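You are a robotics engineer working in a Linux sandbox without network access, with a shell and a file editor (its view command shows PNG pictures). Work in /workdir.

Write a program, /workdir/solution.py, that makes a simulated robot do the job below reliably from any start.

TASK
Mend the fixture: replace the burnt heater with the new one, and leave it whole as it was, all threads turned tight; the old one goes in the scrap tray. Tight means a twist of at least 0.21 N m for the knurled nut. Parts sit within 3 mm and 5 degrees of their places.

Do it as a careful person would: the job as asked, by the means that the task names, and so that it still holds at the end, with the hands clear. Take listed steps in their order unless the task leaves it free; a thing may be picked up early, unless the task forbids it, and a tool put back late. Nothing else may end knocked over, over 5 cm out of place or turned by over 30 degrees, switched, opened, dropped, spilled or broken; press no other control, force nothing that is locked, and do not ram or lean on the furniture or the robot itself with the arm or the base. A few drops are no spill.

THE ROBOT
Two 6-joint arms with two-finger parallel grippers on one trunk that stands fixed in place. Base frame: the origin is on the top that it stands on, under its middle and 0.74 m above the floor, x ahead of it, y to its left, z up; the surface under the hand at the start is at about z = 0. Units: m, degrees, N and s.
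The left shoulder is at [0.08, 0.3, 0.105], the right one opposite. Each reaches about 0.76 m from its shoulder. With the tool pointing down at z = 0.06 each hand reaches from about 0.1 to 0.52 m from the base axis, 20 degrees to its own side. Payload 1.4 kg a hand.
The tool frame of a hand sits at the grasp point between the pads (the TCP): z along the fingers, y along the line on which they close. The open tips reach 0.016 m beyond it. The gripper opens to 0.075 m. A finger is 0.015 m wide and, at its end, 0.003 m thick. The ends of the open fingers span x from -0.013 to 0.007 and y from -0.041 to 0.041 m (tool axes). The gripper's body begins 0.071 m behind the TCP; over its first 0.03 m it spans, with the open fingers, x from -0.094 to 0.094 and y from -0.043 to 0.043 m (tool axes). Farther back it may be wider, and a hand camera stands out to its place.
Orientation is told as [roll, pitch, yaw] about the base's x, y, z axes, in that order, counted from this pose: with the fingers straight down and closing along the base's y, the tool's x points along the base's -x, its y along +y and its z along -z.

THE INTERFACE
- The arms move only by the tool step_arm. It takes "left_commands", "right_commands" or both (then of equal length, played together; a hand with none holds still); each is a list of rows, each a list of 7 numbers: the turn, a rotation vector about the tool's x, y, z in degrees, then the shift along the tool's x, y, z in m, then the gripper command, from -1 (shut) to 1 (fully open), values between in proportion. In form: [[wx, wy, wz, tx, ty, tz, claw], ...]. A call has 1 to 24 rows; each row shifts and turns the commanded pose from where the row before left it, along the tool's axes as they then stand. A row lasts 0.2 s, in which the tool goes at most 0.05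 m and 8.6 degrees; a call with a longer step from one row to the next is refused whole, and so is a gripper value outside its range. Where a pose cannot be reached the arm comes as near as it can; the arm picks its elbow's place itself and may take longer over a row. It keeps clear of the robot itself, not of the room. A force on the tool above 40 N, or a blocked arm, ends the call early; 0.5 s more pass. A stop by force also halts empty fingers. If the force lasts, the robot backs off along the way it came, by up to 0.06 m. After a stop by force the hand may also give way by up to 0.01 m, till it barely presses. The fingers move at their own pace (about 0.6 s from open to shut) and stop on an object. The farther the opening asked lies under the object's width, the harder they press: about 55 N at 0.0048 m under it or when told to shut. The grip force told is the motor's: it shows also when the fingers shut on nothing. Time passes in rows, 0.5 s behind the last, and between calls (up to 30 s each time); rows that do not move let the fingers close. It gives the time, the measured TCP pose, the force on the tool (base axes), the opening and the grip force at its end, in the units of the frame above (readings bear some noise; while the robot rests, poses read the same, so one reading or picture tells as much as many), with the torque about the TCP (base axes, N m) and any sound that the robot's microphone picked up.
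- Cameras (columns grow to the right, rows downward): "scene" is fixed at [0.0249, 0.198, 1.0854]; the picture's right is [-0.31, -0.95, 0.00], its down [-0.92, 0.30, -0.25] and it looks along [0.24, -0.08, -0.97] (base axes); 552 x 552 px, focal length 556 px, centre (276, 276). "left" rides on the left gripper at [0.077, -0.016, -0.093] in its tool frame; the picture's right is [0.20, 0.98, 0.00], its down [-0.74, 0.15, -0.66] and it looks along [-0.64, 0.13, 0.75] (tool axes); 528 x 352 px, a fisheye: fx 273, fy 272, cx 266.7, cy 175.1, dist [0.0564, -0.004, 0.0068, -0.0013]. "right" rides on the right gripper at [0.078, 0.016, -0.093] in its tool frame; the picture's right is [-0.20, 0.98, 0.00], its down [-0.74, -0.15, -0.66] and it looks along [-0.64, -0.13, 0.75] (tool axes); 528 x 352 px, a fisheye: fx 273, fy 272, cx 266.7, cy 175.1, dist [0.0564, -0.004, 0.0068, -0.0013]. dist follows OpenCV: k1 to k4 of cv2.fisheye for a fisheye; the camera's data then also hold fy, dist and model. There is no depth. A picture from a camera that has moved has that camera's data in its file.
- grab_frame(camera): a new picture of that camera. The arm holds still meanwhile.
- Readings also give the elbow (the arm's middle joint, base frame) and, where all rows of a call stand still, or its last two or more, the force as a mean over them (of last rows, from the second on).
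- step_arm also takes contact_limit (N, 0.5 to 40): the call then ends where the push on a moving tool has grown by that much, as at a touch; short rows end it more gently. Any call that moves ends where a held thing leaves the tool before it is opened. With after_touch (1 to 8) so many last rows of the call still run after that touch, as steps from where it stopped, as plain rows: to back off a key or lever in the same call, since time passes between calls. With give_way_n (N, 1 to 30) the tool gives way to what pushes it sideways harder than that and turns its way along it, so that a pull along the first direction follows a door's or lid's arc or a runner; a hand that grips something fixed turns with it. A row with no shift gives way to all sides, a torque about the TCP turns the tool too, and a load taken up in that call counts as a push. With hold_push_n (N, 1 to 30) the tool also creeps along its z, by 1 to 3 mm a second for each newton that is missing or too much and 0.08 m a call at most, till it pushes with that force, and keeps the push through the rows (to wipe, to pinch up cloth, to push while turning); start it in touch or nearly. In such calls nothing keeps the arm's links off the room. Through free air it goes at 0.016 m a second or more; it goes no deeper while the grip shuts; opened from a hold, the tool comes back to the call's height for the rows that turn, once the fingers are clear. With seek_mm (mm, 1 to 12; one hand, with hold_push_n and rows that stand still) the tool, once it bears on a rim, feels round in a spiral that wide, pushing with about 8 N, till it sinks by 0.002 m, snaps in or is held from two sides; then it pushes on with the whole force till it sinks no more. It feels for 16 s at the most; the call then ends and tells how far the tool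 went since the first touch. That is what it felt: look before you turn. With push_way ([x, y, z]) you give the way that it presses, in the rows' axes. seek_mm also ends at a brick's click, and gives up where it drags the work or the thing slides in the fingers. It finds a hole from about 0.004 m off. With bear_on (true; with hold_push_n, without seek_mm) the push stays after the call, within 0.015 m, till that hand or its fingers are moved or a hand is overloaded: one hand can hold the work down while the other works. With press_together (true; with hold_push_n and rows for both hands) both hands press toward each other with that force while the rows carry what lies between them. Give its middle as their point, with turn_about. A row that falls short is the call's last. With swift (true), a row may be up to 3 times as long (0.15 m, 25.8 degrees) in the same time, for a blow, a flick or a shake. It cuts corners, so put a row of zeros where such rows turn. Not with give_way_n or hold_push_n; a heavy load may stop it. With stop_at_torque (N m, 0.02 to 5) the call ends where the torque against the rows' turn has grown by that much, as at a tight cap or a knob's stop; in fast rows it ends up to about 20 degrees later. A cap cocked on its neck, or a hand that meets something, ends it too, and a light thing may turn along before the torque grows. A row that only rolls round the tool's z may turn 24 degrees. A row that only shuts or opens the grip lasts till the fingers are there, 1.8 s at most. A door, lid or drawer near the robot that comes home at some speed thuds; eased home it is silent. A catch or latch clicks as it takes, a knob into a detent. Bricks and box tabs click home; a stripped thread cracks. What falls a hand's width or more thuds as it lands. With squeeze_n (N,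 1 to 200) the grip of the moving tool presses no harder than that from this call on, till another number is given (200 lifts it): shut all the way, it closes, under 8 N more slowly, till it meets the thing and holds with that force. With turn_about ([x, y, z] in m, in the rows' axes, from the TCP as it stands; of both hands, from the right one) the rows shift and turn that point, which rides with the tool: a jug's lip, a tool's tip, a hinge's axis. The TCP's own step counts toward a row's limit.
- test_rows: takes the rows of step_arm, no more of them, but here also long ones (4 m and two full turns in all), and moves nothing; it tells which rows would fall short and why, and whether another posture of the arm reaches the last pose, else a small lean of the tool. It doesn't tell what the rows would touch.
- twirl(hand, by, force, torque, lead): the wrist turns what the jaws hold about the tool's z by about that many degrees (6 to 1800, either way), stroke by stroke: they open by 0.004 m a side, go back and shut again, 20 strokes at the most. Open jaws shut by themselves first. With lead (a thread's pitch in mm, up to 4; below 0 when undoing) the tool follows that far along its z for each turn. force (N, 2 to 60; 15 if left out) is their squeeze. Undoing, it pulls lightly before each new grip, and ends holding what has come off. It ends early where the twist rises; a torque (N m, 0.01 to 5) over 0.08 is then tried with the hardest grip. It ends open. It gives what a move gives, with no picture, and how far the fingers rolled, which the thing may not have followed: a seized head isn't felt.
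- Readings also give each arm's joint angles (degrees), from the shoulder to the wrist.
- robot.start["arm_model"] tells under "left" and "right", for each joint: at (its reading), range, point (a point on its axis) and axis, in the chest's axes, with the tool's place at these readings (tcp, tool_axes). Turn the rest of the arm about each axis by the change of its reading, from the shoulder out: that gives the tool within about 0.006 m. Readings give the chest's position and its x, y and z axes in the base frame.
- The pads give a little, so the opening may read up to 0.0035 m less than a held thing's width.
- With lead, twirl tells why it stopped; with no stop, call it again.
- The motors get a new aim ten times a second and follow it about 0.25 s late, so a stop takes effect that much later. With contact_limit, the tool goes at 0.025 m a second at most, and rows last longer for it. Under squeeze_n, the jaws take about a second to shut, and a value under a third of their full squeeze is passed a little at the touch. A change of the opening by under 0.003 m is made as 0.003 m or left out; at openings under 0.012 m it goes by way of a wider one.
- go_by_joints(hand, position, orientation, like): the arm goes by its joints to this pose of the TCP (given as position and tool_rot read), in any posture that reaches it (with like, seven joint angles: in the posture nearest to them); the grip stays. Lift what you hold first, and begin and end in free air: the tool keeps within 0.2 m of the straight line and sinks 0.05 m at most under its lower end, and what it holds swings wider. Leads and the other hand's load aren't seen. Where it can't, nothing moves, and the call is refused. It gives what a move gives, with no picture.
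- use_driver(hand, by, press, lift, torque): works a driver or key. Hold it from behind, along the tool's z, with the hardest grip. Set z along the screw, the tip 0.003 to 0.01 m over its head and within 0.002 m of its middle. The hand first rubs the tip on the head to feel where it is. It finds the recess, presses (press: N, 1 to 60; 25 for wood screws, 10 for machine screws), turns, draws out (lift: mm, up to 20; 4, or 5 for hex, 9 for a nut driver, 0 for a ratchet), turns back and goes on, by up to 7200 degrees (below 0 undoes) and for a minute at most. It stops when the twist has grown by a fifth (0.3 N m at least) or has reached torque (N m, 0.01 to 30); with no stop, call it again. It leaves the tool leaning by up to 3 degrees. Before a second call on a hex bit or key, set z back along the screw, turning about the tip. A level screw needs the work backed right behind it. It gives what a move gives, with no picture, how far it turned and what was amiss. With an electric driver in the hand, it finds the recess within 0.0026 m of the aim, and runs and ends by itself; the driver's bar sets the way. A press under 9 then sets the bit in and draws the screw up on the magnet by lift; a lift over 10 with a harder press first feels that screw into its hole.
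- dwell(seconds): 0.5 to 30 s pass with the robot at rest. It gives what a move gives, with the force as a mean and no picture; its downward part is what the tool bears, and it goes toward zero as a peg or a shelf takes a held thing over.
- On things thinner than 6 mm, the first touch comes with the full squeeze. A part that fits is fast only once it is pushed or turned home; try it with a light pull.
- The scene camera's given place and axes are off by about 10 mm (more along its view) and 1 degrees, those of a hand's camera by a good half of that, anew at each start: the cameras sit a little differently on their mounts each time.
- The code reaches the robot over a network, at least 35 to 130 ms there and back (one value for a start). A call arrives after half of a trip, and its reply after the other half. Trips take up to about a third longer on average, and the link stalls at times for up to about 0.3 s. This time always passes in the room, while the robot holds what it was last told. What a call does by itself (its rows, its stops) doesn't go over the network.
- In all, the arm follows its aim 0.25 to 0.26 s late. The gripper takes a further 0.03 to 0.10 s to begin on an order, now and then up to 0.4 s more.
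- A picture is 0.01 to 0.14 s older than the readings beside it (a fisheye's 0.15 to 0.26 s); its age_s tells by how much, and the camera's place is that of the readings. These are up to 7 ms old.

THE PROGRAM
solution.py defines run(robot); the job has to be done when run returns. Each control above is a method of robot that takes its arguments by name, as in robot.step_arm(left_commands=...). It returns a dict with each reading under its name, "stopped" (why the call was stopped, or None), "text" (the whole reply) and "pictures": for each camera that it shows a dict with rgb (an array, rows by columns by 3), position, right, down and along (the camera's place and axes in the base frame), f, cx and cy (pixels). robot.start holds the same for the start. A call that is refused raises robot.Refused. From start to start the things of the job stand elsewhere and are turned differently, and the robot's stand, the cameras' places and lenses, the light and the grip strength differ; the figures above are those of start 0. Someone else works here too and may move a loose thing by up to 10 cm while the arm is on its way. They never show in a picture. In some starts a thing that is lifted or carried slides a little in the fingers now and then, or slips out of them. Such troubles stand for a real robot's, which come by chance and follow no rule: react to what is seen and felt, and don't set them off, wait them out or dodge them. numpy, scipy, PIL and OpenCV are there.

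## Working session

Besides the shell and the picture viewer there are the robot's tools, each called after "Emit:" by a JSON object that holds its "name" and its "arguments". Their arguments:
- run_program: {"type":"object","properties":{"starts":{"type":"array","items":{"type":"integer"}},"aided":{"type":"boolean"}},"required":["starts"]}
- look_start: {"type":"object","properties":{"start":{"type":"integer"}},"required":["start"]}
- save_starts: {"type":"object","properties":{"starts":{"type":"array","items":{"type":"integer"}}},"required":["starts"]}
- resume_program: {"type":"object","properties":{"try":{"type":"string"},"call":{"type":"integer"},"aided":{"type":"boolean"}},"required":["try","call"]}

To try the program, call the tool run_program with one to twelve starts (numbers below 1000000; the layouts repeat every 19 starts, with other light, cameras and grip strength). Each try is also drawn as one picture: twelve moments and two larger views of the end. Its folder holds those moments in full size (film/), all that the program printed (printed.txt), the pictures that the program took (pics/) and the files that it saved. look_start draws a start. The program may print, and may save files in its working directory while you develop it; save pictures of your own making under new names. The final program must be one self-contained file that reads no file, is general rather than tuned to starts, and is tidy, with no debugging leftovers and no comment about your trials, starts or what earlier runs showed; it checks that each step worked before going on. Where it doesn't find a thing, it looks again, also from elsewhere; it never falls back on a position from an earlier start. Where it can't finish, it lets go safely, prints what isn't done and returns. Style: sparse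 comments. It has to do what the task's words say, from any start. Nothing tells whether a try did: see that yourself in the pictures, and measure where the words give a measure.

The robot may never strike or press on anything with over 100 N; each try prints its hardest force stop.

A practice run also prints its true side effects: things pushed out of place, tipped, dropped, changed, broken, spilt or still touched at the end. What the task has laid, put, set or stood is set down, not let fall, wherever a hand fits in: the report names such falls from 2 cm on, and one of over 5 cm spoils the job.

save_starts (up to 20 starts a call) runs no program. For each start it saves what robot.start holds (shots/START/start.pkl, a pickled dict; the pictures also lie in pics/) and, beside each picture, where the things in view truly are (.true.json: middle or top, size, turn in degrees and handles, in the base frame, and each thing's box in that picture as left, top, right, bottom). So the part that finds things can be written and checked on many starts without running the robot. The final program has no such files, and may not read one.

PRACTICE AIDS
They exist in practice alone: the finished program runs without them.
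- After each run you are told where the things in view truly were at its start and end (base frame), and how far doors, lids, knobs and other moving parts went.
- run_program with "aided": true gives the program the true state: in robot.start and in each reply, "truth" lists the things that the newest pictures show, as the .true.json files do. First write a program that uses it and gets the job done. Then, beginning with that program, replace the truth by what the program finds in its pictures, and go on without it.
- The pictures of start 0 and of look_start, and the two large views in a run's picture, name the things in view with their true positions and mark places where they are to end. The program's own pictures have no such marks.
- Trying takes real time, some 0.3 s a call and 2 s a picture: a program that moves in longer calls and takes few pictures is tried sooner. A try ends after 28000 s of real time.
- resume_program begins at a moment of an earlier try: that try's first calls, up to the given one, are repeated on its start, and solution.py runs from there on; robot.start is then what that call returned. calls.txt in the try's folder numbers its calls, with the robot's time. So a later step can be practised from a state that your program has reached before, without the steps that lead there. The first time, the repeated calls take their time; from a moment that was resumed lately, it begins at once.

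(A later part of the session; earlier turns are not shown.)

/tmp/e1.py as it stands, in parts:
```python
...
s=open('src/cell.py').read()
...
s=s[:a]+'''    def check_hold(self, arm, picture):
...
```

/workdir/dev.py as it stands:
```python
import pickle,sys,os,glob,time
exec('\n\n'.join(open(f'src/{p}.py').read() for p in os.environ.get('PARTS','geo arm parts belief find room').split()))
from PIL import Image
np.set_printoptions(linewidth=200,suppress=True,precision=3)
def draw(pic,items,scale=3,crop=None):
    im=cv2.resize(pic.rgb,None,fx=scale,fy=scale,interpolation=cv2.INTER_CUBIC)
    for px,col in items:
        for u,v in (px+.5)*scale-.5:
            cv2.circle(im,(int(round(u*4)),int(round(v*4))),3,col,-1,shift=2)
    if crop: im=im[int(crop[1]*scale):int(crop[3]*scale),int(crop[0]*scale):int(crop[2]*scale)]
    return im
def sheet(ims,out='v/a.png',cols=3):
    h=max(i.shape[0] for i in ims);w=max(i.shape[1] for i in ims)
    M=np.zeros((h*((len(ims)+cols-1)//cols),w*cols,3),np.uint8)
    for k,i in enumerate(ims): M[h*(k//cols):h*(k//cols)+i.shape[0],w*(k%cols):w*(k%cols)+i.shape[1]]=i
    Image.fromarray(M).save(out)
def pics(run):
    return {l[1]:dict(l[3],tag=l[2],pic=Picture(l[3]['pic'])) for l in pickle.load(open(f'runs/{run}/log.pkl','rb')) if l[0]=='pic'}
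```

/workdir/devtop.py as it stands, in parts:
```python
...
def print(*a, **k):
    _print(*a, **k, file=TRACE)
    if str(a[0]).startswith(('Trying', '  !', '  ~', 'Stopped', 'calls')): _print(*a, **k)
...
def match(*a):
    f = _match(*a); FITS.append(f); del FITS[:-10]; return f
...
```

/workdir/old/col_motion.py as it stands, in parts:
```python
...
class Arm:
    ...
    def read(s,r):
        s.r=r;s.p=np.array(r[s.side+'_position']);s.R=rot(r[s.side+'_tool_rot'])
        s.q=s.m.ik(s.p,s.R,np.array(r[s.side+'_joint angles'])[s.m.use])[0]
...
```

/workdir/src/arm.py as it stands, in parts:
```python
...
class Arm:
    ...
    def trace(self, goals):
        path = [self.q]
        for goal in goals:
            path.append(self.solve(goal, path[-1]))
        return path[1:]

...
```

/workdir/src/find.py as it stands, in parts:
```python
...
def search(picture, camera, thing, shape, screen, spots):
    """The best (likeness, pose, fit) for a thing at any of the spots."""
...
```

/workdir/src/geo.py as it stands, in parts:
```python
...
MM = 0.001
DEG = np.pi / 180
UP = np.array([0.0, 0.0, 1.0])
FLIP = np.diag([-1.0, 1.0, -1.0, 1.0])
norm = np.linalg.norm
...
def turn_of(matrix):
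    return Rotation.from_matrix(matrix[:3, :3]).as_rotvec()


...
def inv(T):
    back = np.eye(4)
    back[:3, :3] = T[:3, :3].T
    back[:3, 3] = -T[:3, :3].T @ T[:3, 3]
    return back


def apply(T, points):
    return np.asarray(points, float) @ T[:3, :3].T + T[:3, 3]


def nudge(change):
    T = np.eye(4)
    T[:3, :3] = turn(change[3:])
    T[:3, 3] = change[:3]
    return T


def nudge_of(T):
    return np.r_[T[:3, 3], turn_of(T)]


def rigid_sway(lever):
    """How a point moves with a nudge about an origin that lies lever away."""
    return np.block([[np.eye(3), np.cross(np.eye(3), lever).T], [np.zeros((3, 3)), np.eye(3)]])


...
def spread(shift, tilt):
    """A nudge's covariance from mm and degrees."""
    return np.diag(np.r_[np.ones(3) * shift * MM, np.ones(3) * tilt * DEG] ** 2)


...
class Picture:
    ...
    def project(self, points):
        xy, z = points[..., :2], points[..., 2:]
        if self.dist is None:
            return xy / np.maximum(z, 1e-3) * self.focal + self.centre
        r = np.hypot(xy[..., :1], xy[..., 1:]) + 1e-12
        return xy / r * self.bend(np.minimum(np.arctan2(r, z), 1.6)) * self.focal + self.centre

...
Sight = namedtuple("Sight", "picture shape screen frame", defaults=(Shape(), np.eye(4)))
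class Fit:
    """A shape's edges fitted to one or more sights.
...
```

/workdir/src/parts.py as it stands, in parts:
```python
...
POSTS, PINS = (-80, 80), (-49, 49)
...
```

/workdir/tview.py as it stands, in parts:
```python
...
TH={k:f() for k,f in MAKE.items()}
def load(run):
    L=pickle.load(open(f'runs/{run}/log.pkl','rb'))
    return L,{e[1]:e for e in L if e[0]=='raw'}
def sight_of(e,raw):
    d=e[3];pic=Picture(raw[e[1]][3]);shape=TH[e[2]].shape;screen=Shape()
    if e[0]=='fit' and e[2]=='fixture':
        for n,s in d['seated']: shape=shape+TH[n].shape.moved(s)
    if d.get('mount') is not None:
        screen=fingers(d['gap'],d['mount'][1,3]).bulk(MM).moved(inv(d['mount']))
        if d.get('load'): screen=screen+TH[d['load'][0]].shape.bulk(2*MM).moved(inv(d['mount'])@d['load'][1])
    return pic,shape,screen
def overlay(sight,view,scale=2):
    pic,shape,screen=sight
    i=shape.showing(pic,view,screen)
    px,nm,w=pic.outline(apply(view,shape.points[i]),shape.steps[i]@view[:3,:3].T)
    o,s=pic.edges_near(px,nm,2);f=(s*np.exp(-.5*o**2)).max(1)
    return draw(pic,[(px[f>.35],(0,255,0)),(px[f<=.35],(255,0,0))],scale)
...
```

```bash
cd /workdir && sed -n 115,134p runs/026_start70/trace.txt | cut -c1-200; sed -n 241,300p runs/026_start70/trace.txt | cut -c1-200; echo ...; sed -n 318,372p runs/026_start70/trace.txt | cut -c1-200; echo ...; sed -n 425,454p runs/026_start70/trace.txt | cut -c1-260
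```

```text
STEP 3 take off the load bar
205 407s TAKE load bar right
    208 r fixture seen 0.56/333 d [ 0.3 -0.5  0.6] [-0.3 -0.2 -0.2] at [  1.5  -2.1 159.7] v 0.8
    210 r fixture seen 0.50/378 d [ 0.2  0.5 -0.4] [ 0.1 -0.  -0. ] at [  1.3   0.4 122.6] v 0.6
    212 settled in 1 [-0.6 -0.4 -0.2] [-0.2  0.1 -0.2]
    214 r fixture seen 0.47/424 d [ 0.1 -0.3  0. ] [-0.1 -0.1 -0.1] at [-0.2 -0.5 92.2] v 0.6
    214 settled in 0 [ 0.5 -0.2 -0. ] [-0.1  0.2 -0.2]
    217 contact move err [-2.1 -0.7 -3.8] [-0.3  0.7 -0. ] z 122.7
    219 hold 0.72 0.71/145 [ 0.7 -0.  18.1] slid [ 0.9 -0.  -0.7] [ 1.  -0.  -0.3]
    219 r fixture seen 0.55/138 d [ 0.4 -0.2 -0.3] [-0.  -0.1  0.1] at [ -1.1   1.6 130.6] v 0.7
    220 s fixture seen 0.53/241 d [ 0.  -3.9  0. ] [ 0.1 -0.   0.1] at [-971.2  715.5  519. ] 
220 426s SET DOWN load bar [ 260. -600.    0.] -45
    225 hold 0.66 0.66/145 [ 0.7 -0.3 19.3] slid [-0.1 -0.3  1.2] [ 0.2 -0.9 -0.7]
    225 r fixture NOT SEEN 0.00/0 d [0. 0. 0.] [0. 0. 0.] at [-360.6   47.6   48.1] v 2.7
    226 settled in 0 [ 0.6 -0.2 -0.9] [-0.1 -0.1  0.3]
    227 contact move err [ 0.9 -1.1  7.5] [-0.3 -0.2  0.2] z 22.7
227 443s LET GO load bar
    232 r fixture NOT SEEN 0.00/0 d [0. 0. 0.] [0. 0. 0.] at [-360.7   49.6   53.1] v 2.7
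    232 r load bar seen 0.78/197 d [-0.6 -0.3 -3.2] [0.7 0.7 0.6] at [-1.1 -0.2 49.9] v 0.8
STEP 4 take off the heat sink
STEP 8 put in the load bar
375 662s TAKE load bar right
    379 r fixture NOT SEEN 0.00/0 d [0. 0. 0.] [0. 0. 0.] at [-358.4   48.3  163.6] v 2.3
    379 r load bar seen 0.80/117 d [-2.3  0.7 -0.6] [ 0.1  0.2 -0.2] at [ -3.7  -0.2 163. ] v 1.8
    381 r fixture NOT SEEN 0.00/0 d [0. 0. 0.] [0. 0. 0.] at [-360.6   45.5   50.9] v 2.3
    381 r load bar seen 0.76/190 d [-1.6  0.6 -0. ] [0.5 0.1 0.2] at [-1.   0.5 50.8] v 1.2
    383 settled in 1 [-0.5  0.3 -0.9] [ 0.1 -0.3 -0.1]
    385 r fixture NOT SEEN 0.00/0 d [0. 0. 0.] [0. 0. 0.] at [-361.9   44.4   18.9] v 2.2
    385 r load bar seen 0.46/227 d [-1.9  0.2  0.3] [ 0.9  0.  -0.1] at [-0.5 -0.8 19.2] v 1.1
    389 settled in 4 [-0.3  0.5  0. ] [ 0.1 -0.1 -0.3]
    392 contact move err [ 0.5 -0.4 -3.7] [0.3 0.1 0. ] z 27.0
    394 hold 0.36 0.36/149 [-0.7 -0.3 18. ] slid [-0.6 -0.3 -0.7] [-0.4  0.7 -0.4]
    394 r fixture NOT SEEN 0.00/0 d [0. 0. 0.] [0. 0. 0.] at [-357.5   39.6   32.1] v 2.2
394 692s INSERT load bar
    398 hold 0.33 0.33/149 [-0.6 -0.2 17.2] slid [ 0.1  0.1 -0.8] [0.8 0.5 0.5]
    398 r fixture seen 0.43/106 d [ 1.6 -0.8  0.1] [-0.2 -0.3  0.1] at [  1.9  -1.9 159.2] v 0.9
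    399 settled in 1 [-0.4  0.1  0.1] [-0.2  0.1  0.1]
    401 hold 0.33 0.33/149 [-0.6 -0.2 17.3] slid [ 0.1  0.1 -0.7] [0.7 0.4 0.5]
    401 r fixture seen 0.48/104 d [-0.8 -0.4 -0.1] [-0.1  0.1 -0.1] at [ -1.7  -1.5 127.3] v 0.9
    406 settled in 4 [ 0.2 -0.4 -0.1] [ 0.1 -0.1 -0. ]
    407 hold 0.32 0.33/149 [-0.5 -0.2 17. ] slid [ 0.1  0.1 -1. ] [0.9 0.6 0.5]
    407 r fixture seen 0.50/145 d [-0.1  0.1 -0.3] [ 0.1  0.  -0. ] at [ -1.5   0.1 116.5] v 0.7
    411 settled in 4 [-0.1  0.6 -0.4] [ 0.2 -0.2  0. ]
    412 contact move err [ 0.5 -1.4  6.2] [-0.6 -0.4  0.1] z 112.8
    413 contact move err [ 1.  -3.1  5.9] [-0.6 -0.4  0.1] z 112.5
    414 contact move err [ 1.3 -4.   5.9] [-0.6 -0.5 -0. ] z 112.5
    415 contact move err [ 1.4 -4.7  5.9] [-0.6 -0.5 -0. ] z 112.5
    416 contact move err [-0.9  0.5 -0.8] [-0.2  0.2  0. ] z 119.8
    418 hold 0.34 0.34/149 [-0.5 -0.2 17.1] slid [ 0.2  0.1 -0.9] [0.8 0.6 0.6]
    418 r fixture seen 0.51/140 d [ 0.2 -0.  -0.1] [-0.  -0.   0.1] at [ -0.3   0.6 126.1] v 0.7
    423 settled in 4 [-0.3  0.5 -0.5] [0.7 0.1 0. ]
    424 hold 0.32 0.33/149 [-0.5 -0.2 17.2] slid [ 0.2  0.1 -0.9] [0.8 0.6 0.5]
    424 r fixture seen 0.59/146 d [-0.3  0.  -0.1] [ 0.   0.1 -0.1] at [ -0.6   0.1 116.3] v 0.6
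    428 settled in 4 [-0.2 -0.3 -0.7] [0.6 0.1 0.1]
    429 contact move err [ 0.7 -3.3  6. ] [-0.6 -0.4 -0.2] z 112.9
    430 contact move err [ 1.1 -4.9  5.9] [-0.6 -0.5 -0.4] z 112.8
    431 contact move err [ 1.2 -5.8  5.9] [-0.6 -0.5 -0.5] z 112.8
    432 contact move err [ 1.1 -6.1  5.7] [-0.7 -0.6 -0.6] z 112.6
    433 contact move err [-1.6 -0.4 -2.5] [-0.4  0.4  0. ] z 118.4
    435 hold 0.33 0.33/149 [-0.6 -0.2 17.2] slid [ 0.1  0.  -0.8] [0.8 0.4 0.6]
    435 r fixture seen 0.55/140 d [ 0.4 -0.2 -0.1] [-0.  -0.1  0. ] at [ -0.8   1.1 125.9] v 0.7
    440 settled in 4 [ 0.5  0.2 -0.2] [ 0.3 -0.  -0.2]
    441 hold 0.33 0.33/149 [-0.5 -0.2 17. ] slid [ 0.1  0.1 -1. ] [1.  0.6 0.6]
    441 r fixture seen 0.57/146 d [ 0.1  0.1 -0.1] [ 0. -0.  0.] at [ -2.   -0.3 116.7] v 0.6
    442 settled in 1 [0.1 0.  0.4] [ 0.2 -0.4 -0. ]
    443 contact move err [-0.5 -0.7  6. ] [ 0.  -0.3  0. ] z 112.6
    444 contact move err [-1.2 -1.4  5.9] [ 0.  -0.3  0.1] z 112.6
    445 contact move err [-1.9 -2.1  5.9] [ 0.  -0.3  0.1] z 112.6
    446 contact move err [-2.5 -2.6  5.8] [ 0.  -0.3  0.1] z 112.5
    447 contact move err [-2.4 -0.9 -1.5] [-0.1  0.1 -0.4] z 119.2
    449 hold 0.31 0.31/149 [-0.2 -0.2 17.2] slid [ 0.4  0.1 -0.9] [0.7 1.1 0.6]
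    449 r fixture seen 0.54/139 d [-0.3 -0.4  0.3] [-0.1  0.  -0.1] at [ -2.3   1.8 125.3] v 0.7
    451 settled in 1 [-0.4  0.1 -0.3] [0.1 0.2 0.1]
    452 hold 0.31 0.32/148 [-0.3 -0.3 17.3] slid [ 0.4  0.  -0.7] [0.6 1.  0.6]
    452 r fixture seen 0.53/144 d [0.1 0.2 0.1] [ 0.  -0.   0.1] at [  0.8   0.7 116.1] v 0.6
    456 settled in 4 [0.8 0.1 0. ] [ 0.2 -0.1  0.3]
    457 contact move err [0.9 0.5 4.7] [-0.1 -0.4 -0.2] z 111.7
    458 contact move err [1.4 0.9 5.6] [ 0.2 -1.  -0.2] z 112.6
    459 contact move err [1.8 1.3 5.4] [ 0.2 -1.  -0.2] z 112.4
    460 contact move err [2.3 1.7 4.9] [ 0.2 -1.  -0.1] z 111.9
...
    484 settled in 4 [1.  0.5 0.7] [ 0.5 -0.3  0. ]
    485 contact move err [ 0.5 -1.3  5.7] [-0.1 -0.3  0. ] z 112.9
    486 contact move err [ 0.7 -2.3  5.6] [-0.1 -0.3 -0.2] z 112.8
    487 contact move err [ 0.5 -2.6  5.5] [-0.1 -0.2 -0.4] z 112.6
    488 contact move err [ 0.4 -2.6  5.5] [-0.1 -0.3 -0.5] z 112.6
    489 contact move err [-1.2 -0.6 -1.5] [-0.3  0.5 -0.2] z 119.7
    490 s fixture seen 0.55/240 d [-0.3 -1.7 -0.5] [ 0.  -0.   0.1] at [-971.3  711.3  519.4] 
490 842s SET DOWN load bar [ 260. -600.    0.] -45
    495 hold 0.40 0.40/149 [-0.3 -0.2 18.4] slid [0.4 0.1 0.4] [-0.3  1.1  0.1]
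    495 r fixture NOT SEEN 0.00/0 d [0. 0. 0.] [0. 0. 0.] at [-359.    46.6   48.7] v 2.4
    498 settled in 2 [ 0.6  1.  -1.4] [ 0.4 -0.1  0. ]
    499 contact move err [1.  0.6 4.3] [-0.  -0.4  0. ] z 18.6
499 861s LET GO load bar
    504 r fixture NOT SEEN 0.00/0 d [0. 0. 0.] [0. 0. 0.] at [-358.3   49.    52.1] v 2.5
    504 r load bar seen 0.75/186 d [-0.1 -0.  -0. ] [0.5 0.  0.2] at [-1.5 -1.6 52.1] v 1.4
Trying again: the load bar doesn't go in
506 870s TAKE load bar right
    508 r fixture NOT SEEN 0.00/0 d [0. 0. 0.] [0. 0. 0.] at [-356.3   46.   159.5] v 2.3
    508 r load bar seen 0.78/115 d [ 2.1 -0.6  0.4] [ 0.  -0.2 -0.1] at [  1.5  -0.1 159.9] v 1.8
    510 r fixture NOT SEEN 0.00/0 d [0. 0. 0.] [0. 0. 0.] at [-355.8   45.2   49.2] v 2.3
    510 r load bar seen 0.76/190 d [-1.4  1.4  0.4] [0.6 0.1 0.2] at [-0.1  2.  49.6] v 1.3
    512 settled in 1 [-0.2  0.6 -0.8] [-0.2  0.1  0. ]
    514 r fixture NOT SEEN 0.00/0 d [0. 0. 0.] [0. 0. 0.] at [-356.7   44.9   19.6] v 2.3
    514 r load bar seen 0.52/222 d [-1.1  1.1  0.5] [0.9 0.  0.1] at [ 0.2  1.1 20.1] v 1.1
    518 settled in 4 [0.6 0.1 0.9] [ 0.3 -0.7 -0.3]
    521 contact move err [-0.8  1.  -4.7] [ 0.5  0.3 -0. ] z 26.6
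    523 hold 0.35 0.35/149 [-0.3 -0.4 18.5] slid [-0.4 -0.4 -0.9] [-0.3  0.8 -0.6]
    523 r fixture NOT SEEN 0.00/0 d [0. 0. 0.] [0. 0. 0.] at [-353.9   44.7   33.5] v 2.2
523 892s INSERT load bar
    527 hold 0.32 0.32/148 [-0.2 -0.3 17.6] slid [ 0.2  0.1 -0.9] [0.5 0.5 0.5]
    527 r fixture seen 0.43/106 d [ 1.6 -0.8 -0. ] [-0.2 -0.3  0. ] at [ -1.5  -1.9 156.9] v 0.9
    529 settled in 2 [ 0.  -0.1 -0.1] [-0.3  0.6  0. ]
    531 hold 0.32 0.33/148 [-0.2 -0.4 17.9] slid [ 0.1  0.  -0.6] [0.3 0.3 0.4]
    531 r fixture seen 0.50/104 d [-1.  -0.3 -0. ] [-0.1  0.2 -0.2] at [ -2.6  -1.5 126.9] v 0.9
    536 settled in 4 [-0.3 -0.5  0.1] [ 0.1 -0.1  0. ]
    537 hold 0.32 0.32/148 [-0.1 -0.3 17.5] slid [ 0.2  0.1 -1. ] [0.7 0.6 0.6]
    537 r fixture seen 0.49/146 d [-0.1 -0.2 -0. ] [-0.   0.1  0. ] at [ -1.3   0.5 117.6] v 0.7
    541 settled in 4 [ 0.2  0.  -0.7] [-0.2 -0.5 -0. ]
    542 contact move err [-0.2 -0.3  6.1] [-0.3 -0.4  0.2] z 113.3
    543 contact move err [-0.5 -0.6  6.1] [-0.3 -0.4  0.2] z 113.3
    544 contact move err [-0.6 -0.9  6. ] [-0.3 -0.4  0.2] z 113.2
    545 contact move err [-0.8 -1.2  6. ] [-0.3 -0.4  0.2] z 113.2
    546 contact move err [-2.4  0.1 -0.6] [-0.1  0.4  0.4] z 120.6
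    548 hold 0.31 0.31/149 [ 0.1 -0.3 17.8] slid [ 0.5  0.1 -0.7] [0.2 1.  0.6]
    548 r fixture seen 0.52/139 d [ 0.1  0.1 -0. ] [ 0. -0.  0.] at [ -0.5   1.8 126. ] v 0.7
    553 settled in 4 [-0.1  0.2 -0.9] [0.2 0.  0.1]
    554 hold 0.29 0.29/148 [ 0.1 -0.3 17.8] slid [ 0.5  0.1 -0.7] [0.2 1.  0.6]
    554 r fixture seen 0.52/146 d [ 0.1 -0.1 -0.1] [-0. -0.  0.] at [ -0.2   0.4 116.1] v 0.6
    558 settled in 4 [-0.4 -0.   0.9] [ 0.5 -0.5  0.1]
    559 contact move err [ 1.5 -2.2  5.6] [-0.5 -0.5 -0.1] z 113.1
    560 contact move err [ 3.1 -3.7  5.3] [-0.5 -0.4 -0.3] z 112.7
    561 contact move err [ 3.5 -3.4  5.6] [-0.4 -1.1 -0.4] z 113.0
    562 contact move err [ 3.6 -2.8  5.6] [-0.4 -1.1 -0.4] z 113.0
    563 contact move err [-0.7 -0.  -1.3] [0.  0.4 0.1] z 120.2
    565 hold 0.31 0.31/148 [ 0.1 -0.3 17.8] slid [ 0.5  0.1 -0.7] [0.1 1.  0.6]
...
Trying again: the load bar doesn't go in
645 1082s TAKE load bar right
    647 r fixture NOT SEEN 0.00/0 d [0. 0. 0.] [0. 0. 0.] at [-357.    46.1  160.6] v 2.3
    647 r load bar seen 0.76/116 d [ 0.9 -0.8  0.2] [ 0.  -0.1  0. ] at [  0.2  -0.5 160.8] v 1.8
    649 r fixture NOT SEEN 0.00/0 d [0. 0. 0.] [0. 0. 0.] at [-356.6   45.9   49.6] v 2.3
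    649 r load bar seen 0.75/191 d [-0.5  2.   0.5] [0.6 0.1 0.1] at [-0.6  2.  50.2] v 1.3
    653 settled in 3 [ 0.6  0.2 -0.8] [-0.3 -0.  -0. ]
    655 r fixture NOT SEEN 0.00/0 d [0. 0. 0.] [0. 0. 0.] at [-355.5   46.5   19.3] v 2.2
    655 r load bar seen 0.65/223 d [ 2.3  0.9 -0.8] [0.6 0.5 0.1] at [ 1.   1.5 18.6] v 0.6
    659 settled in 4 [ 0.8  0.8 -0. ] [ 0.8  0.3 -0.2]
    662 contact move err [-1.1 -0.6 -3.2] [0.2 0.6 0. ] z 27.7
    664 hold 0.62 0.63/148 [-0.4 -0.1 17.9] slid [ 0.4 -0.1 -1. ] [-0.7 -0.9 -0.7]
    664 r fixture NOT SEEN 0.00/0 d [0. 0. 0.] [0. 0. 0.] at [-353.1   50.5   33.1] v 2.1
664 1106s INSERT load bar
    668 hold 0.58 0.58/148 [-0.4 -0.  17.5] slid [ 0.   0.1 -0.4] [-0.1  0.2  0.3]
    668 r fixture seen 0.43/113 d [ 2.  -0.9  0.1] [-0.2 -0.4  0.2] at [  0.9  -4.4 157.9] v 0.9
    669 settled in 1 [ 0.3 -0.2 -0.9] [ 0.6 -0.2 -0.3]
    671 hold 0.58 0.56/148 [-0.4 -0.  17.5] slid [ 0.   0.1 -0.5] [-0.1  0.3  0.3]
    671 r fixture seen 0.50/105 d [-1.2 -0.3 -0.2] [-0.   0.2 -0.3] at [ -1.6   0.4 127.2] v 0.8
    676 settled in 4 [0.1 0.2 0.1] [ 0.1 -0.3  0. ]
    677 hold 0.57 0.56/148 [-0.4 -0.  17.4] slid [-0.   0.1 -0.5] [-0.1  0.3  0.3]
    677 r fixture seen 0.48/150 d [-0.2 -0.3  0.3] [-0.1  0.1 -0. ] at [ -0.2  -0.5 117.5] v 0.7
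    681 settled in 4 [-0.8  0.1 -0.4] [-0.   0.   0.1]
    682 contact move err [0.7 0.  5.1] [-0.  -0.4  0.1] z 112.2
    683 contact move err [ 0.5  0.1 -0.1] [-0.1 -0.1  0.1] z 107.0
    684 contact move err [0.1 0.  4.6] [-0.  -0.3  0. ] z 90.8
684 1141s LET GO load bar
    689 r fixture seen 0.47/380 d [-0.   0.1 -0.2] [ 0.2 -0.   0.1] at [ -0.1   0.2 122.5] v 0.6
    689 SEAT load bar ['0.62/187', '0.62/187'] [ 0.   0.5  0.3 -1.1  0.3 -0. ] expected rise 0.0 [([0.299, -0.251, 0.079], -90.0, 0)]
STEP 9 screw on a nut
```

```bash
cd /workdir && python3 tview.py "026_start70:381:bar" "026_start70:385:bar" "026_start70:407:bar" "026_start70:677:bar" && ls -la v/a.png
```

```text
-rw-r--r-- 1 agent agent 2448623 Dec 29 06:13 v/a.png
```

View /workdir/v/a.png

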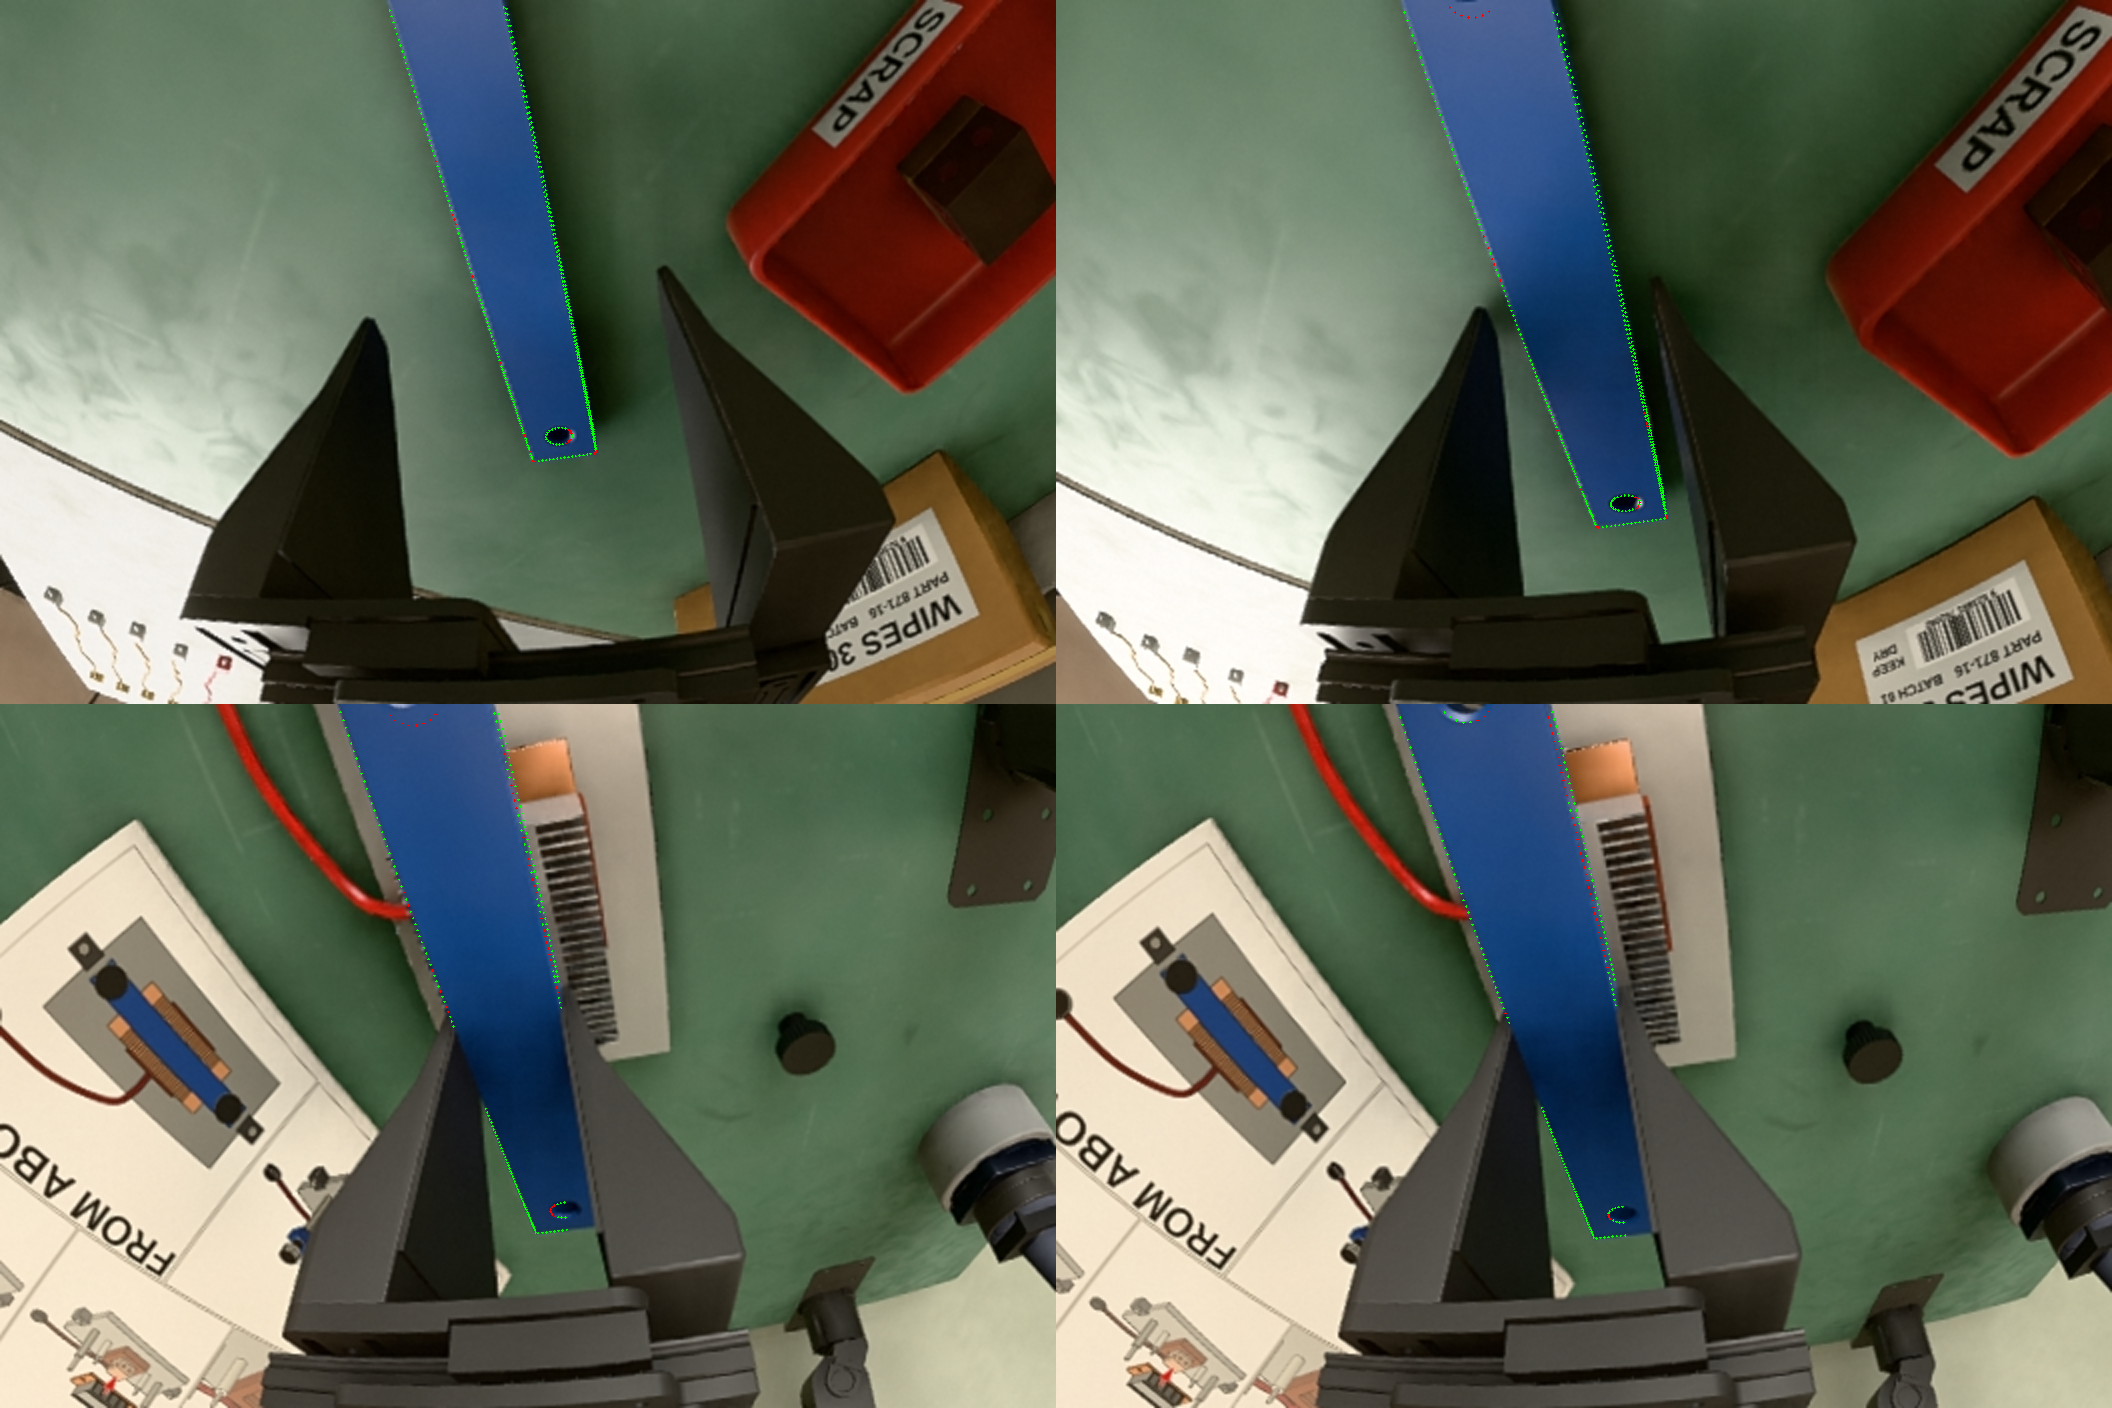

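```bash
cd /workdir && cat > tbar.py <<'E'
import sys,collections,re
runs=sys.argv[1:];sys.argv=sys.argv[:1]
exec(open('tview.py').read().split("if __name__")[0])
OUT=[]
for run in runs:
    L,raw=load(run);tr=open(f'runs/{run}/trace.txt').read()
    for name in ('load bar','heat sink'):
      for m in re.finditer(r'(\d+) \d+s INSERT '+name+r'\n(.*?)\n(\d+) \d+s (LET GO|SET DOWN|TAKE)',tr,re.S):
        a,b=int(m[1]),int(m[3]);es=[e for e in L if e[0]=='hold' and e[2]==name and a<=e[1]<=b]
        n=len(re.findall('contact move',m[2]))
        e=es[min(3,len(es)-1)];s=sight_of(e,raw);v=e[3]['view'];H=e[3]['mount']@v
        c=apply(v,[[x*MM,0,.011 if name=='load bar' else .0061] for x in (POSTS if name=='load bar' else PINS)]);px=s[0].project(c)
        if name=='load bar':print(run,raw[e[1]][2][0],m[4],'moves',n,'found %.2f'%e[3]['found'],'near hole row %.0f'%px[:,1].min(),(H[:3,3]/MM).round(1))
        OUT.append((run,name,m[4],n,[(raw[e[1]][3],e[3]) for e in es[:4]]))
pickle.dump(OUT,open(f'/tmp/bar_{runs[0]}.pkl','wb'))
E
(python3 tbar.py $(cd runs; ls -d 016_* 021_*) > /tmp/b1 &  python3 tbar.py $(cd runs; ls -d 017_* 026_*) > /tmp/b2; wait); cat /tmp/b1 /tmp/b2
```

```text
016_start19 l LET GO moves 2 found 0.84 near hole row -4 [-0.3  0.  17.5]
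016_start20 l LET GO moves 2 found 0.68 near hole row -41 [-2.4  0.2 18.9]
016_start21 l TAKE moves 0 found 0.69 near hole row -13 [ 1.7  0.3 18.7]
016_start21 l LET GO moves 2 found 0.73 near hole row -11 [ 0.5  0.  17.5]
016_start23 l LET GO moves 2 found 0.84 near hole row -18 [-1.7  0.3 17.9]
016_start25 l LET GO moves 2 found 0.72 near hole row -20 [-0.4  0.1 18. ]
016_start26 l LET GO moves 2 found 0.79 near hole row -15 [-1.3 -0.2 16.9]
016_start28 l LET GO moves 2 found 0.75 near hole row -5 [ 0.   0.1 18.1]
016_start29 l LET GO moves 2 found 0.77 near hole row -11 [ 1.1  0.1 17.1]
016_start30 l LET GO moves 2 found 0.76 near hole row -38 [-1.9  0.2 19.6]
016_start32 r LET GO moves 2 found 0.76 near hole row -19 [ 0.8 -0.2 17.4]
016_start33 l LET GO moves 4 found 0.74 near hole row 12 [-2.5  0.  19.7]
016_start34 l LET GO moves 2 found 0.76 near hole row 1 [ 1.2  0.1 17.2]
021_start22 r LET GO moves 17 found 0.73 near hole row -17 [ 1.3 -0.2 16.7]
021_start31 l LET GO moves 4 found 0.78 near hole row -26 [-1.2  0.2 17.6]
021_start40 l LET GO moves 2 found 0.53 near hole row 13 [ 1.7  0.1 18.6]
021_start51 r LET GO moves 17 found 0.36 near hole row -5 [-0.3 -0.1 17.5]
021_start56 r LET GO moves 17 found 0.76 near hole row -51 [ 2.  -0.1 18.1]
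021_start60 r LET GO moves 17 found 0.69 near hole row -14 [ 0.3 -0.3 17.6]
021_start61 l LET GO moves 2 found 0.71 near hole row -9 [-0.4 -0.1 18.5]
021_start62 l LET GO moves 2 found 0.78 near hole row -25 [-0.1 -0.  17.9]
021_start63 l LET GO moves 2 found 0.69 near hole row -17 [-1.1 -0.2 17.8]
021_start64 l LET GO moves 2 found 0.80 near hole row -33 [-1.4  0.1 17.1]
021_start66 l LET GO moves 2 found 0.49 near hole row -4 [-0.9 -0.2 18.9]
017_start24 l LET GO moves 2 found 0.80 near hole row -20 [-0.9  0.1 18.8]
017_start27 r LET GO moves 2 found 0.71 near hole row -27 [-2.3 -0.2 17.6]
017_start31 l LET GO moves 2 found 0.83 near hole row -29 [-0.   0.1 17.2]
017_start35 r LET GO moves 2 found 0.61 near hole row -20 [-0.7  0.  16.8]
017_start36 r LET GO moves 2 found 0.62 near hole row -35 [-0.6  0.1 17.3]
017_start37 r LET GO moves 4 found 0.50 near hole row -9 [-1.4 -0.3 20.3]
017_start40 l LET GO moves 2 found 0.73 near hole row 9 [ 3.3  0.1 17.3]
017_start45 l LET GO moves 11 found 0.81 near hole row -40 [-0.6 -0.  16.4]
017_start51 r LET GO moves 2 found 0.76 near hole row -10 [ 1.3 -0.1 16.5]
017_start54 r LET GO moves 2 found 0.77 near hole row -33 [-0.2 -0.  20. ]
026_start65 r LET GO moves 4 found 0.71 near hole row -30 [-1.7  0.  17.3]
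026_start67 l LET GO moves 2 found 0.55 near hole row -40 [-0.  -0.  18.9]
026_start68 l LET GO moves 2 found 0.69 near hole row -42 [-1.1  0.1 17.7]
026_start69 l LET GO moves 2 found 0.53 near hole row -3 [ 0.4  0.  17.9]
026_start70 r SET DOWN moves 30 found 0.33 near hole row -4 [-0.5 -0.2 17. ]
026_start70 r SET DOWN moves 30 found 0.32 near hole row -5 [-0.1 -0.3 17.5]
026_start70 r LET GO moves 3 found 0.57 near hole row -5 [-0.4 -0.  17.4]
026_start71 l LET GO moves 2 found 0.82 near hole row -11 [-0.2 -0.  17.8]
026_start72 l LET GO moves 2 found 0.53 near hole row 1 [ 0.9  0.1 17.4]
026_start73 r LET GO moves 2 found 0.73 near hole row 7 [ 0.2 -0.1 17.2]
026_start74 r LET GO moves 2 found 0.73 near hole row -19 [-0.3 -0.1 17. ]
026_start75 r LET GO moves 2 found 0.73 near hole row -27 [ 0.6 -0.3 17.4]
026_start76 l LET GO moves 2 found 0.78 near hole row -47 [-0.5  0.1 17.8]
026_start77 l LET GO moves 2 found 0.81 near hole row -31 [-1.7  0.1 18.2]
```

```bash
cd /workdir && cat > tms.py <<'E'
import sys,collections,re
runs=sys.argv[1:];sys.argv=sys.argv[:1]
exec(open('tview.py').read().split("if __name__")[0])
def match2(sights,guess,slack):
    f=match(sights,guess,slack)
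    root=np.linalg.cholesky(slack)
    fits=[f]+[Fit(sights,guess,slack,f.view@nudge(root[:,0]*k),(4,3,2)) for k in (-2,-1,1,2)]
    return max(fits,key=lambda fit:fit.found*fit.length**.5-0.5*(fit is not f))
for run in runs:
    L,raw=load(run)
    for e in L:
        if e[0]!='hold' or e[3]['found']==0 or 'first' not in e[3]: continue
        d=e[3];th=TH[e[2]];s=sight_of(e,raw);S=[Sight(*s)];hold=d['first']
        if norm(hold[1,3])>1e-9: continue
        lever=rigid_sway(-UP*th.grasp)@np.kron(np.eye(2),hold[:3,:3].T)
        sl=lever@spread((2,.3,.8),(.4,1 if th.period else .7,.4))@lever.T
        a=match(S,inv(d['mount'])@hold,sl);b=match2(S,inv(d['mount'])@hold,sl)
        dd=(d['mount']@b.view-d['mount']@a.view)[:3,3]/MM
        if norm(dd)>.5: print(run,e[1],e[2],'%.2f -> %.2f'%(a.found,b.found),dd.round(1),(turn_of(d['mount']@b.view@inv(d['mount']@a.view))/DEG).round(1))
E
(python3 tms.py $(cd runs; ls -d 021_*) > /tmp/b1 &  python3 tms.py $(cd runs; ls -d 026_*) > /tmp/b2; wait); cat /tmp/b1 /tmp/b2
```

```text
021_start40 220 load bar 0.59 -> 0.63 [ 1.4 -0.  -0.3] [-0.  -0.3  0. ]
021_start40 456 load bar 0.52 -> 0.74 [ 1.7 -0.1 -0.4] [-0.  -0.4  0.1]
021_start51 386 load bar 0.36 -> 0.56 [ 2.1  0.1 -0.1] [-0.4 -0.8 -0.3]
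021_start51 390 load bar 0.36 -> 0.58 [ 2.   0.1 -0.3] [-0.1 -0.6 -0.2]
021_start51 401 load bar 0.37 -> 0.59 [ 2.1  0.1 -0.4] [-0.1 -0.6 -0.2]
021_start51 407 load bar 0.35 -> 0.57 [ 2.1  0.1 -0.3] [-0.1 -0.6 -0.2]
021_start51 424 load bar 0.36 -> 0.53 [ 2.1  0.1 -0.3] [-0.1 -0.6 -0.2]
021_start61 431 heat sink 0.31 -> 0.36 [-1.3 -0.2  0.6] [-0.3 -0.1  0.3]
```

```bash
cd /workdir && cat > tms2.py <<'E'
import sys,collections,re
sys.argv=sys.argv[:1]
exec(open('tview.py').read().split("if __name__")[0])
L,raw=load('026_start70');ims=[]
for call in (394,523):
        e=[e for e in L if e[0]=='hold' and e[1]==call][0]
        d=e[3];th=TH[e[2]];s=sight_of(e,raw);S=[Sight(*s)];hold=d['first']
        lever=rigid_sway(-UP*th.grasp)@np.kron(np.eye(2),hold[:3,:3].T)
        sl=lever@spread((2,.3,.8),(.4,1 if th.period else .7,.4))@lever.T
        g=inv(d['mount'])@hold;root=np.linalg.cholesky(sl);a=match(S,g,sl)
        print(call,nudge_of(hold@FLIP)*[1e3,1e3,1e3,57,57,57],root[:,0])
        for k in (-3,-2,-1,0,1,2,3):
            f=Fit(S,g,sl,a.view@nudge(root[:,0]*k),(4,3,2));print(k,'%.2f/%d'%(f.found,f.length),nudge_of(inv(g)@f.view)*[1e3,1e3,1e3,57,57,57])
        ims.append(overlay(s,a.view,6)[:400,900:1700])
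        ims.append(overlay(s,a.view,6)[1400:1800,1300:2100])
sheet(ims,cols=2)
E
python3 tms2.py
```

```text
394 [-0.128  0.    18.683  0.     0.     0.   ] [ 0.002  0.     0.     0.    -0.003  0.   ]
-3 0.36/149 [ 0.575 -0.273  0.647  0.366  0.71   0.395]
-2 0.36/149 [ 0.581 -0.269  0.625  0.38   0.698  0.389]
-1 0.36/149 [ 0.58  -0.273  0.657  0.374  0.717  0.39 ]
0 0.36/149 [ 0.617 -0.271  0.604  0.371  0.703  0.392]
1 0.36/149 [ 0.559 -0.278  0.652  0.361  0.707  0.393]
2 0.36/149 [ 0.591 -0.265  0.645  0.383  0.719  0.392]
3 0.36/149 [ 0.603 -0.262  0.628  0.393  0.714  0.389]
523 [ 0.092  0.    19.367  0.     0.     0.   ] [ 0.002  0.     0.     0.    -0.003  0.   ]
-3 0.35/148 [ 0.412 -0.392  0.891  0.332  0.749  0.614]
-2 0.35/148 [ 0.441 -0.393  0.852  0.333  0.736  0.618]
-1 0.35/148 [ 0.439 -0.39   0.857  0.338  0.739  0.617]
0 0.35/149 [ 0.41  -0.394  0.884  0.333  0.745  0.615]
1 0.35/148 [ 0.421 -0.389  0.887  0.343  0.751  0.613]
2 0.35/148 [ 0.425 -0.392  0.885  0.342  0.749  0.611]
3 0.35/148 [ 0.425 -0.389  0.883  0.344  0.75   0.613]
```

```bash
cd /workdir && python3 - <<'E'
s=open('tms2.py').read()
s=s.replace("for k in (-3,-2,-1,0,1,2,3):","P=np.linalg.inv(a.info+np.linalg.inv(sl));way=P[0]/P[0,0]*MM;print('post x std',P[0,0]**.5/MM,way*[1e3,1e3,1e3,57,57,57])\n        for k in (-4,-2,0,2,4):").replace("root[:,0]*k","way*k")
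open('tms2.py','w').write(s)
E
python3 tms2.py
```

```text
394 [-0.128  0.    18.683  0.     0.     0.   ] [ 0.002  0.     0.     0.    -0.003  0.   ]
post x std 1.263793865540306 [ 1.    -0.062 -0.212 -0.025  0.235 -0.065]
-4 0.36/149 [ 0.62  -0.27   0.605  0.372  0.703  0.393]
-2 0.36/149 [ 0.593 -0.263  0.655  0.391  0.726  0.386]
0 0.36/149 [ 0.617 -0.271  0.604  0.371  0.703  0.392]
2 0.36/149 [ 0.543 -0.279  0.663  0.362  0.707  0.391]
4 0.36/149 [ 0.612 -0.261  0.634  0.395  0.72   0.39 ]
523 [ 0.092  0.    19.367  0.     0.     0.   ] [ 0.002  0.     0.     0.    -0.003  0.   ]
post x std 1.2613890248530686 [ 1.    -0.061 -0.208 -0.021  0.235 -0.066]
-4 0.35/149 [ 0.426 -0.384  0.855  0.352  0.732  0.623]
-2 0.35/148 [ 0.439 -0.392  0.855  0.335  0.738  0.618]
0 0.35/149 [ 0.41  -0.394  0.884  0.333  0.745  0.615]
2 0.35/148 [ 0.424 -0.399  0.91   0.321  0.767  0.607]
4 0.35/149 [ 0.401 -0.397  0.894  0.331  0.746  0.612]
```

```bash
cd /workdir && python3 - <<'E'
import re,glob,numpy as np
np.set_printoptions(linewidth=200,suppress=True,precision=1)
def v(s): return np.array([float(x) for x in re.findall(r'-?\d+\.\d*',s)])
A=[];B=[]
for f in sorted(glob.glob('runs/021_*/trace.txt')+glob.glob('runs/026_*/trace.txt')):
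    t=open(f).read()
    m=re.search(r'STEP 3 (.*?)STEP 4',t,re.S);s3=m[1]
    h=re.search(r'hold ([\d.]+) [\d.]+/\d+ (\[.*?\]) slid (\[.*?\]) (\[.*?\])',s3)
    m=re.search(r'STEP 8 (.*?)INSERT',t,re.S)
    if not m: continue
    s8=m[1]
    o=re.findall(r'load bar seen ([\d.]+)/\d+ d (\[.*?\]) (\[.*?\])',s8)[-3:]
    h8=re.search(r'hold ([\d.]+) [\d.]+/\d+ (\[.*?\]) slid (\[.*?\]) (\[.*?\])',s8)
    n=len(re.findall('contact move',re.search(r'STEP 8 (.*?)STEP 9',t,re.S)[1]))
    print(f[5:16],'off: %s'%h[1],v(h[3]),v(h[4]),'| obs dx',[float(v(x[1])[0]) for x in o],'| on: %s'%h8[1],v(h8[3]),v(h8[4]),n)
E
```

```text
021_start22 off: 0.63 [ 0.   0.2 -1.1] [0.6 0.4 0.1] | obs dx [1.3, -2.2, -1.6] | on: 0.75 [ 0.1 -0.9 -0.1] [ 1.2 -0.1 -0.6] 18
021_start31 off: 0.86 [-0.3  0.1 -0.2] [-0.3  0.   0.2] | obs dx [-0.8, 0.9, -0.1] | on: 0.79 [-0.2 -0.  -0.6] [-0.1 -0.6 -0.1] 5
021_start40 off: 0.58 [0.6 0.1 0.1] [-0.3  0.1  0.1] | obs dx [-0.3, 0.2, 0.3] | on: 0.74 [1.2 0.  0.2] [-0.2  0.2 -0. ] 3
021_start51 off: 0.53 [ 0.3  0.1 -1.1] [ 0.7  0.9 -0.4] | obs dx [-0.3, -0.7, 0.1] | on: 0.67 [ 1.6 -0.6 -0.4] [ 1.  -0.3 -0.2] 18
021_start56 off: 0.65 [-0.2 -0.  -0.6] [ 0.  -0.  -0.4] | obs dx [1.4, -1.2, -1.2] | on: 0.53 [ 0.5 -0.2 -0.3] [ 0.1  0.9 -0. ] 18
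021_start60 off: 0.60 [ 0.2  0.  -0.2] [ 0.6  0.5 -0.1] | obs dx [2.0, -1.4, -1.8] | on: 0.69 [ 0.1 -0.5 -0.2] [0.8 0.4 0.1] 18
021_start61 off: 0.44 [ 1.  -0.1 -1.3] [-1.3 -0.1  0.1] | obs dx [0.8, -0.7, 1.2] | on: 0.65 [-0.2 -0.3 -1. ] [-1.1  1.2 -0.4] 3
021_start62 off: 0.81 [-0.  -0.  -0.3] [-0.6  0.3  0.1] | obs dx [0.3, -0.5, -0.1] | on: 0.79 [-0.1 -0.1 -0.5] [-0.5 -0.  -0.1] 3
021_start63 off: 0.70 [-0.1 -0.1  0.3] [-0.9  0.1 -0.5] | obs dx [1.6, -1.5, -2.6] | on: 0.69 [-0.4 -0.5 -0.7] [-0.9 -0.  -0.3] 3
021_start64 off: 0.83 [-0.5 -0.  -0.7] [ 0.  -0.2  0.2] | obs dx [-0.1, 0.1, 0.2] | on: 0.74 [-0.  -0.  -0.9] [-0.  -0.2  0. ] 3
021_start66 off: 0.67 [ 0.2  0.1 -0.6] [-1.  -0.5  0. ] | obs dx [0.7, -1.8, 1.0] | on: 0.68 [-1.2 -0.4  0.3] [-0.8  1.2 -0.1] 3
026_start65 off: 0.70 [-0.9  0.   0.1] [-0.  0. -0.] | obs dx [-0.3, 0.1, 0.2] | on: 0.76 [-1.8 -0.  -0.3] [ 0.   0.2 -0.2] 5
026_start67 off: 0.78 [-0.7  0.2  0.7] [-0.3  0.5  0.3] | obs dx [-0.9, 0.6, -0.0] | on: 0.80 [ 0.1 -0.2 -0.8] [ 0.   0.1 -0.4] 3
026_start68 off: 0.86 [-1.9  0.1 -0.7] [-0.5  0.3 -0. ] | obs dx [0.4, -0.3, -1.0] | on: 0.74 [-0.6 -0.1 -0.6] [-0.4  0.3 -0.2] 3
026_start69 off: 0.79 [ 1.9  0.  -0. ] [-1.   0.1  0.3] | obs dx [-1.1, 1.0, 0.3] | on: 0.72 [ 0.7  0.1 -1. ] [-0.7  0.1 -0.4] 3
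026_start70 off: 0.72 [ 0.9 -0.  -0.7] [ 1.  -0.  -0.3] | obs dx [-2.3, -1.6, -1.9] | on: 0.36 [-0.6 -0.3 -0.7] [-0.4  0.7 -0.4] 68
026_start71 off: 0.71 [-0.4  0.  -0.5] [-0.8  0.6  0.4] | obs dx [0.4, -0.2, -0.7] | on: 0.76 [-0.  -0.2 -0.6] [-0.7  0.6  0.2] 3
026_start72 off: 0.78 [-0.  -0.  -0.3] [-0.6  0.2  0.1] | obs dx [-0.7, 1.0, 0.2] | on: 0.74 [ 0.8  0.1 -0.3] [-0.3  0.2  0.5] 3
026_start73 off: 0.72 [ 0.9  0.1 -0.2] [ 0.6  0.3 -0.2] | obs dx [-1.0, 0.4, 0.1] | on: 0.76 [ 0.1 -0.  -0.7] [ 0.6 -0.1 -0.3] 3
026_start74 off: 0.67 [-1.2 -0.3 -0.5] [ 0.2  0.6 -0.5] | obs dx [-0.5, 0.6, 0.2] | on: 0.77 [ 0.  -0.2 -0.3] [ 0.1  0.  -0.1] 3
026_start75 off: 0.65 [-0.2 -0.1 -0.1] [ 0.1 -0.3 -0.4] | obs dx [0.8, -1.6, -1.1] | on: 0.69 [ 0.5 -0.3 -0.6] [ 0.1  0.1 -0.2] 3
026_start76 off: 0.86 [-1.8  0.1 -0.6] [-0.6 -0.   0.3] | obs dx [-0.5, -0.2, -0.6] | on: 0.72 [-0.1 -0.1 -0.5] [-0.4  0.4 -0. ] 3
026_start77 off: 0.86 [-1.   0.1 -0. ] [-0.5  0.2 -0.1] | obs dx [0.5, -0.8, -0.8] | on: 0.71 [-0.8 -0.1 -0.3] [-0.5  0.2  0.1] 3
```

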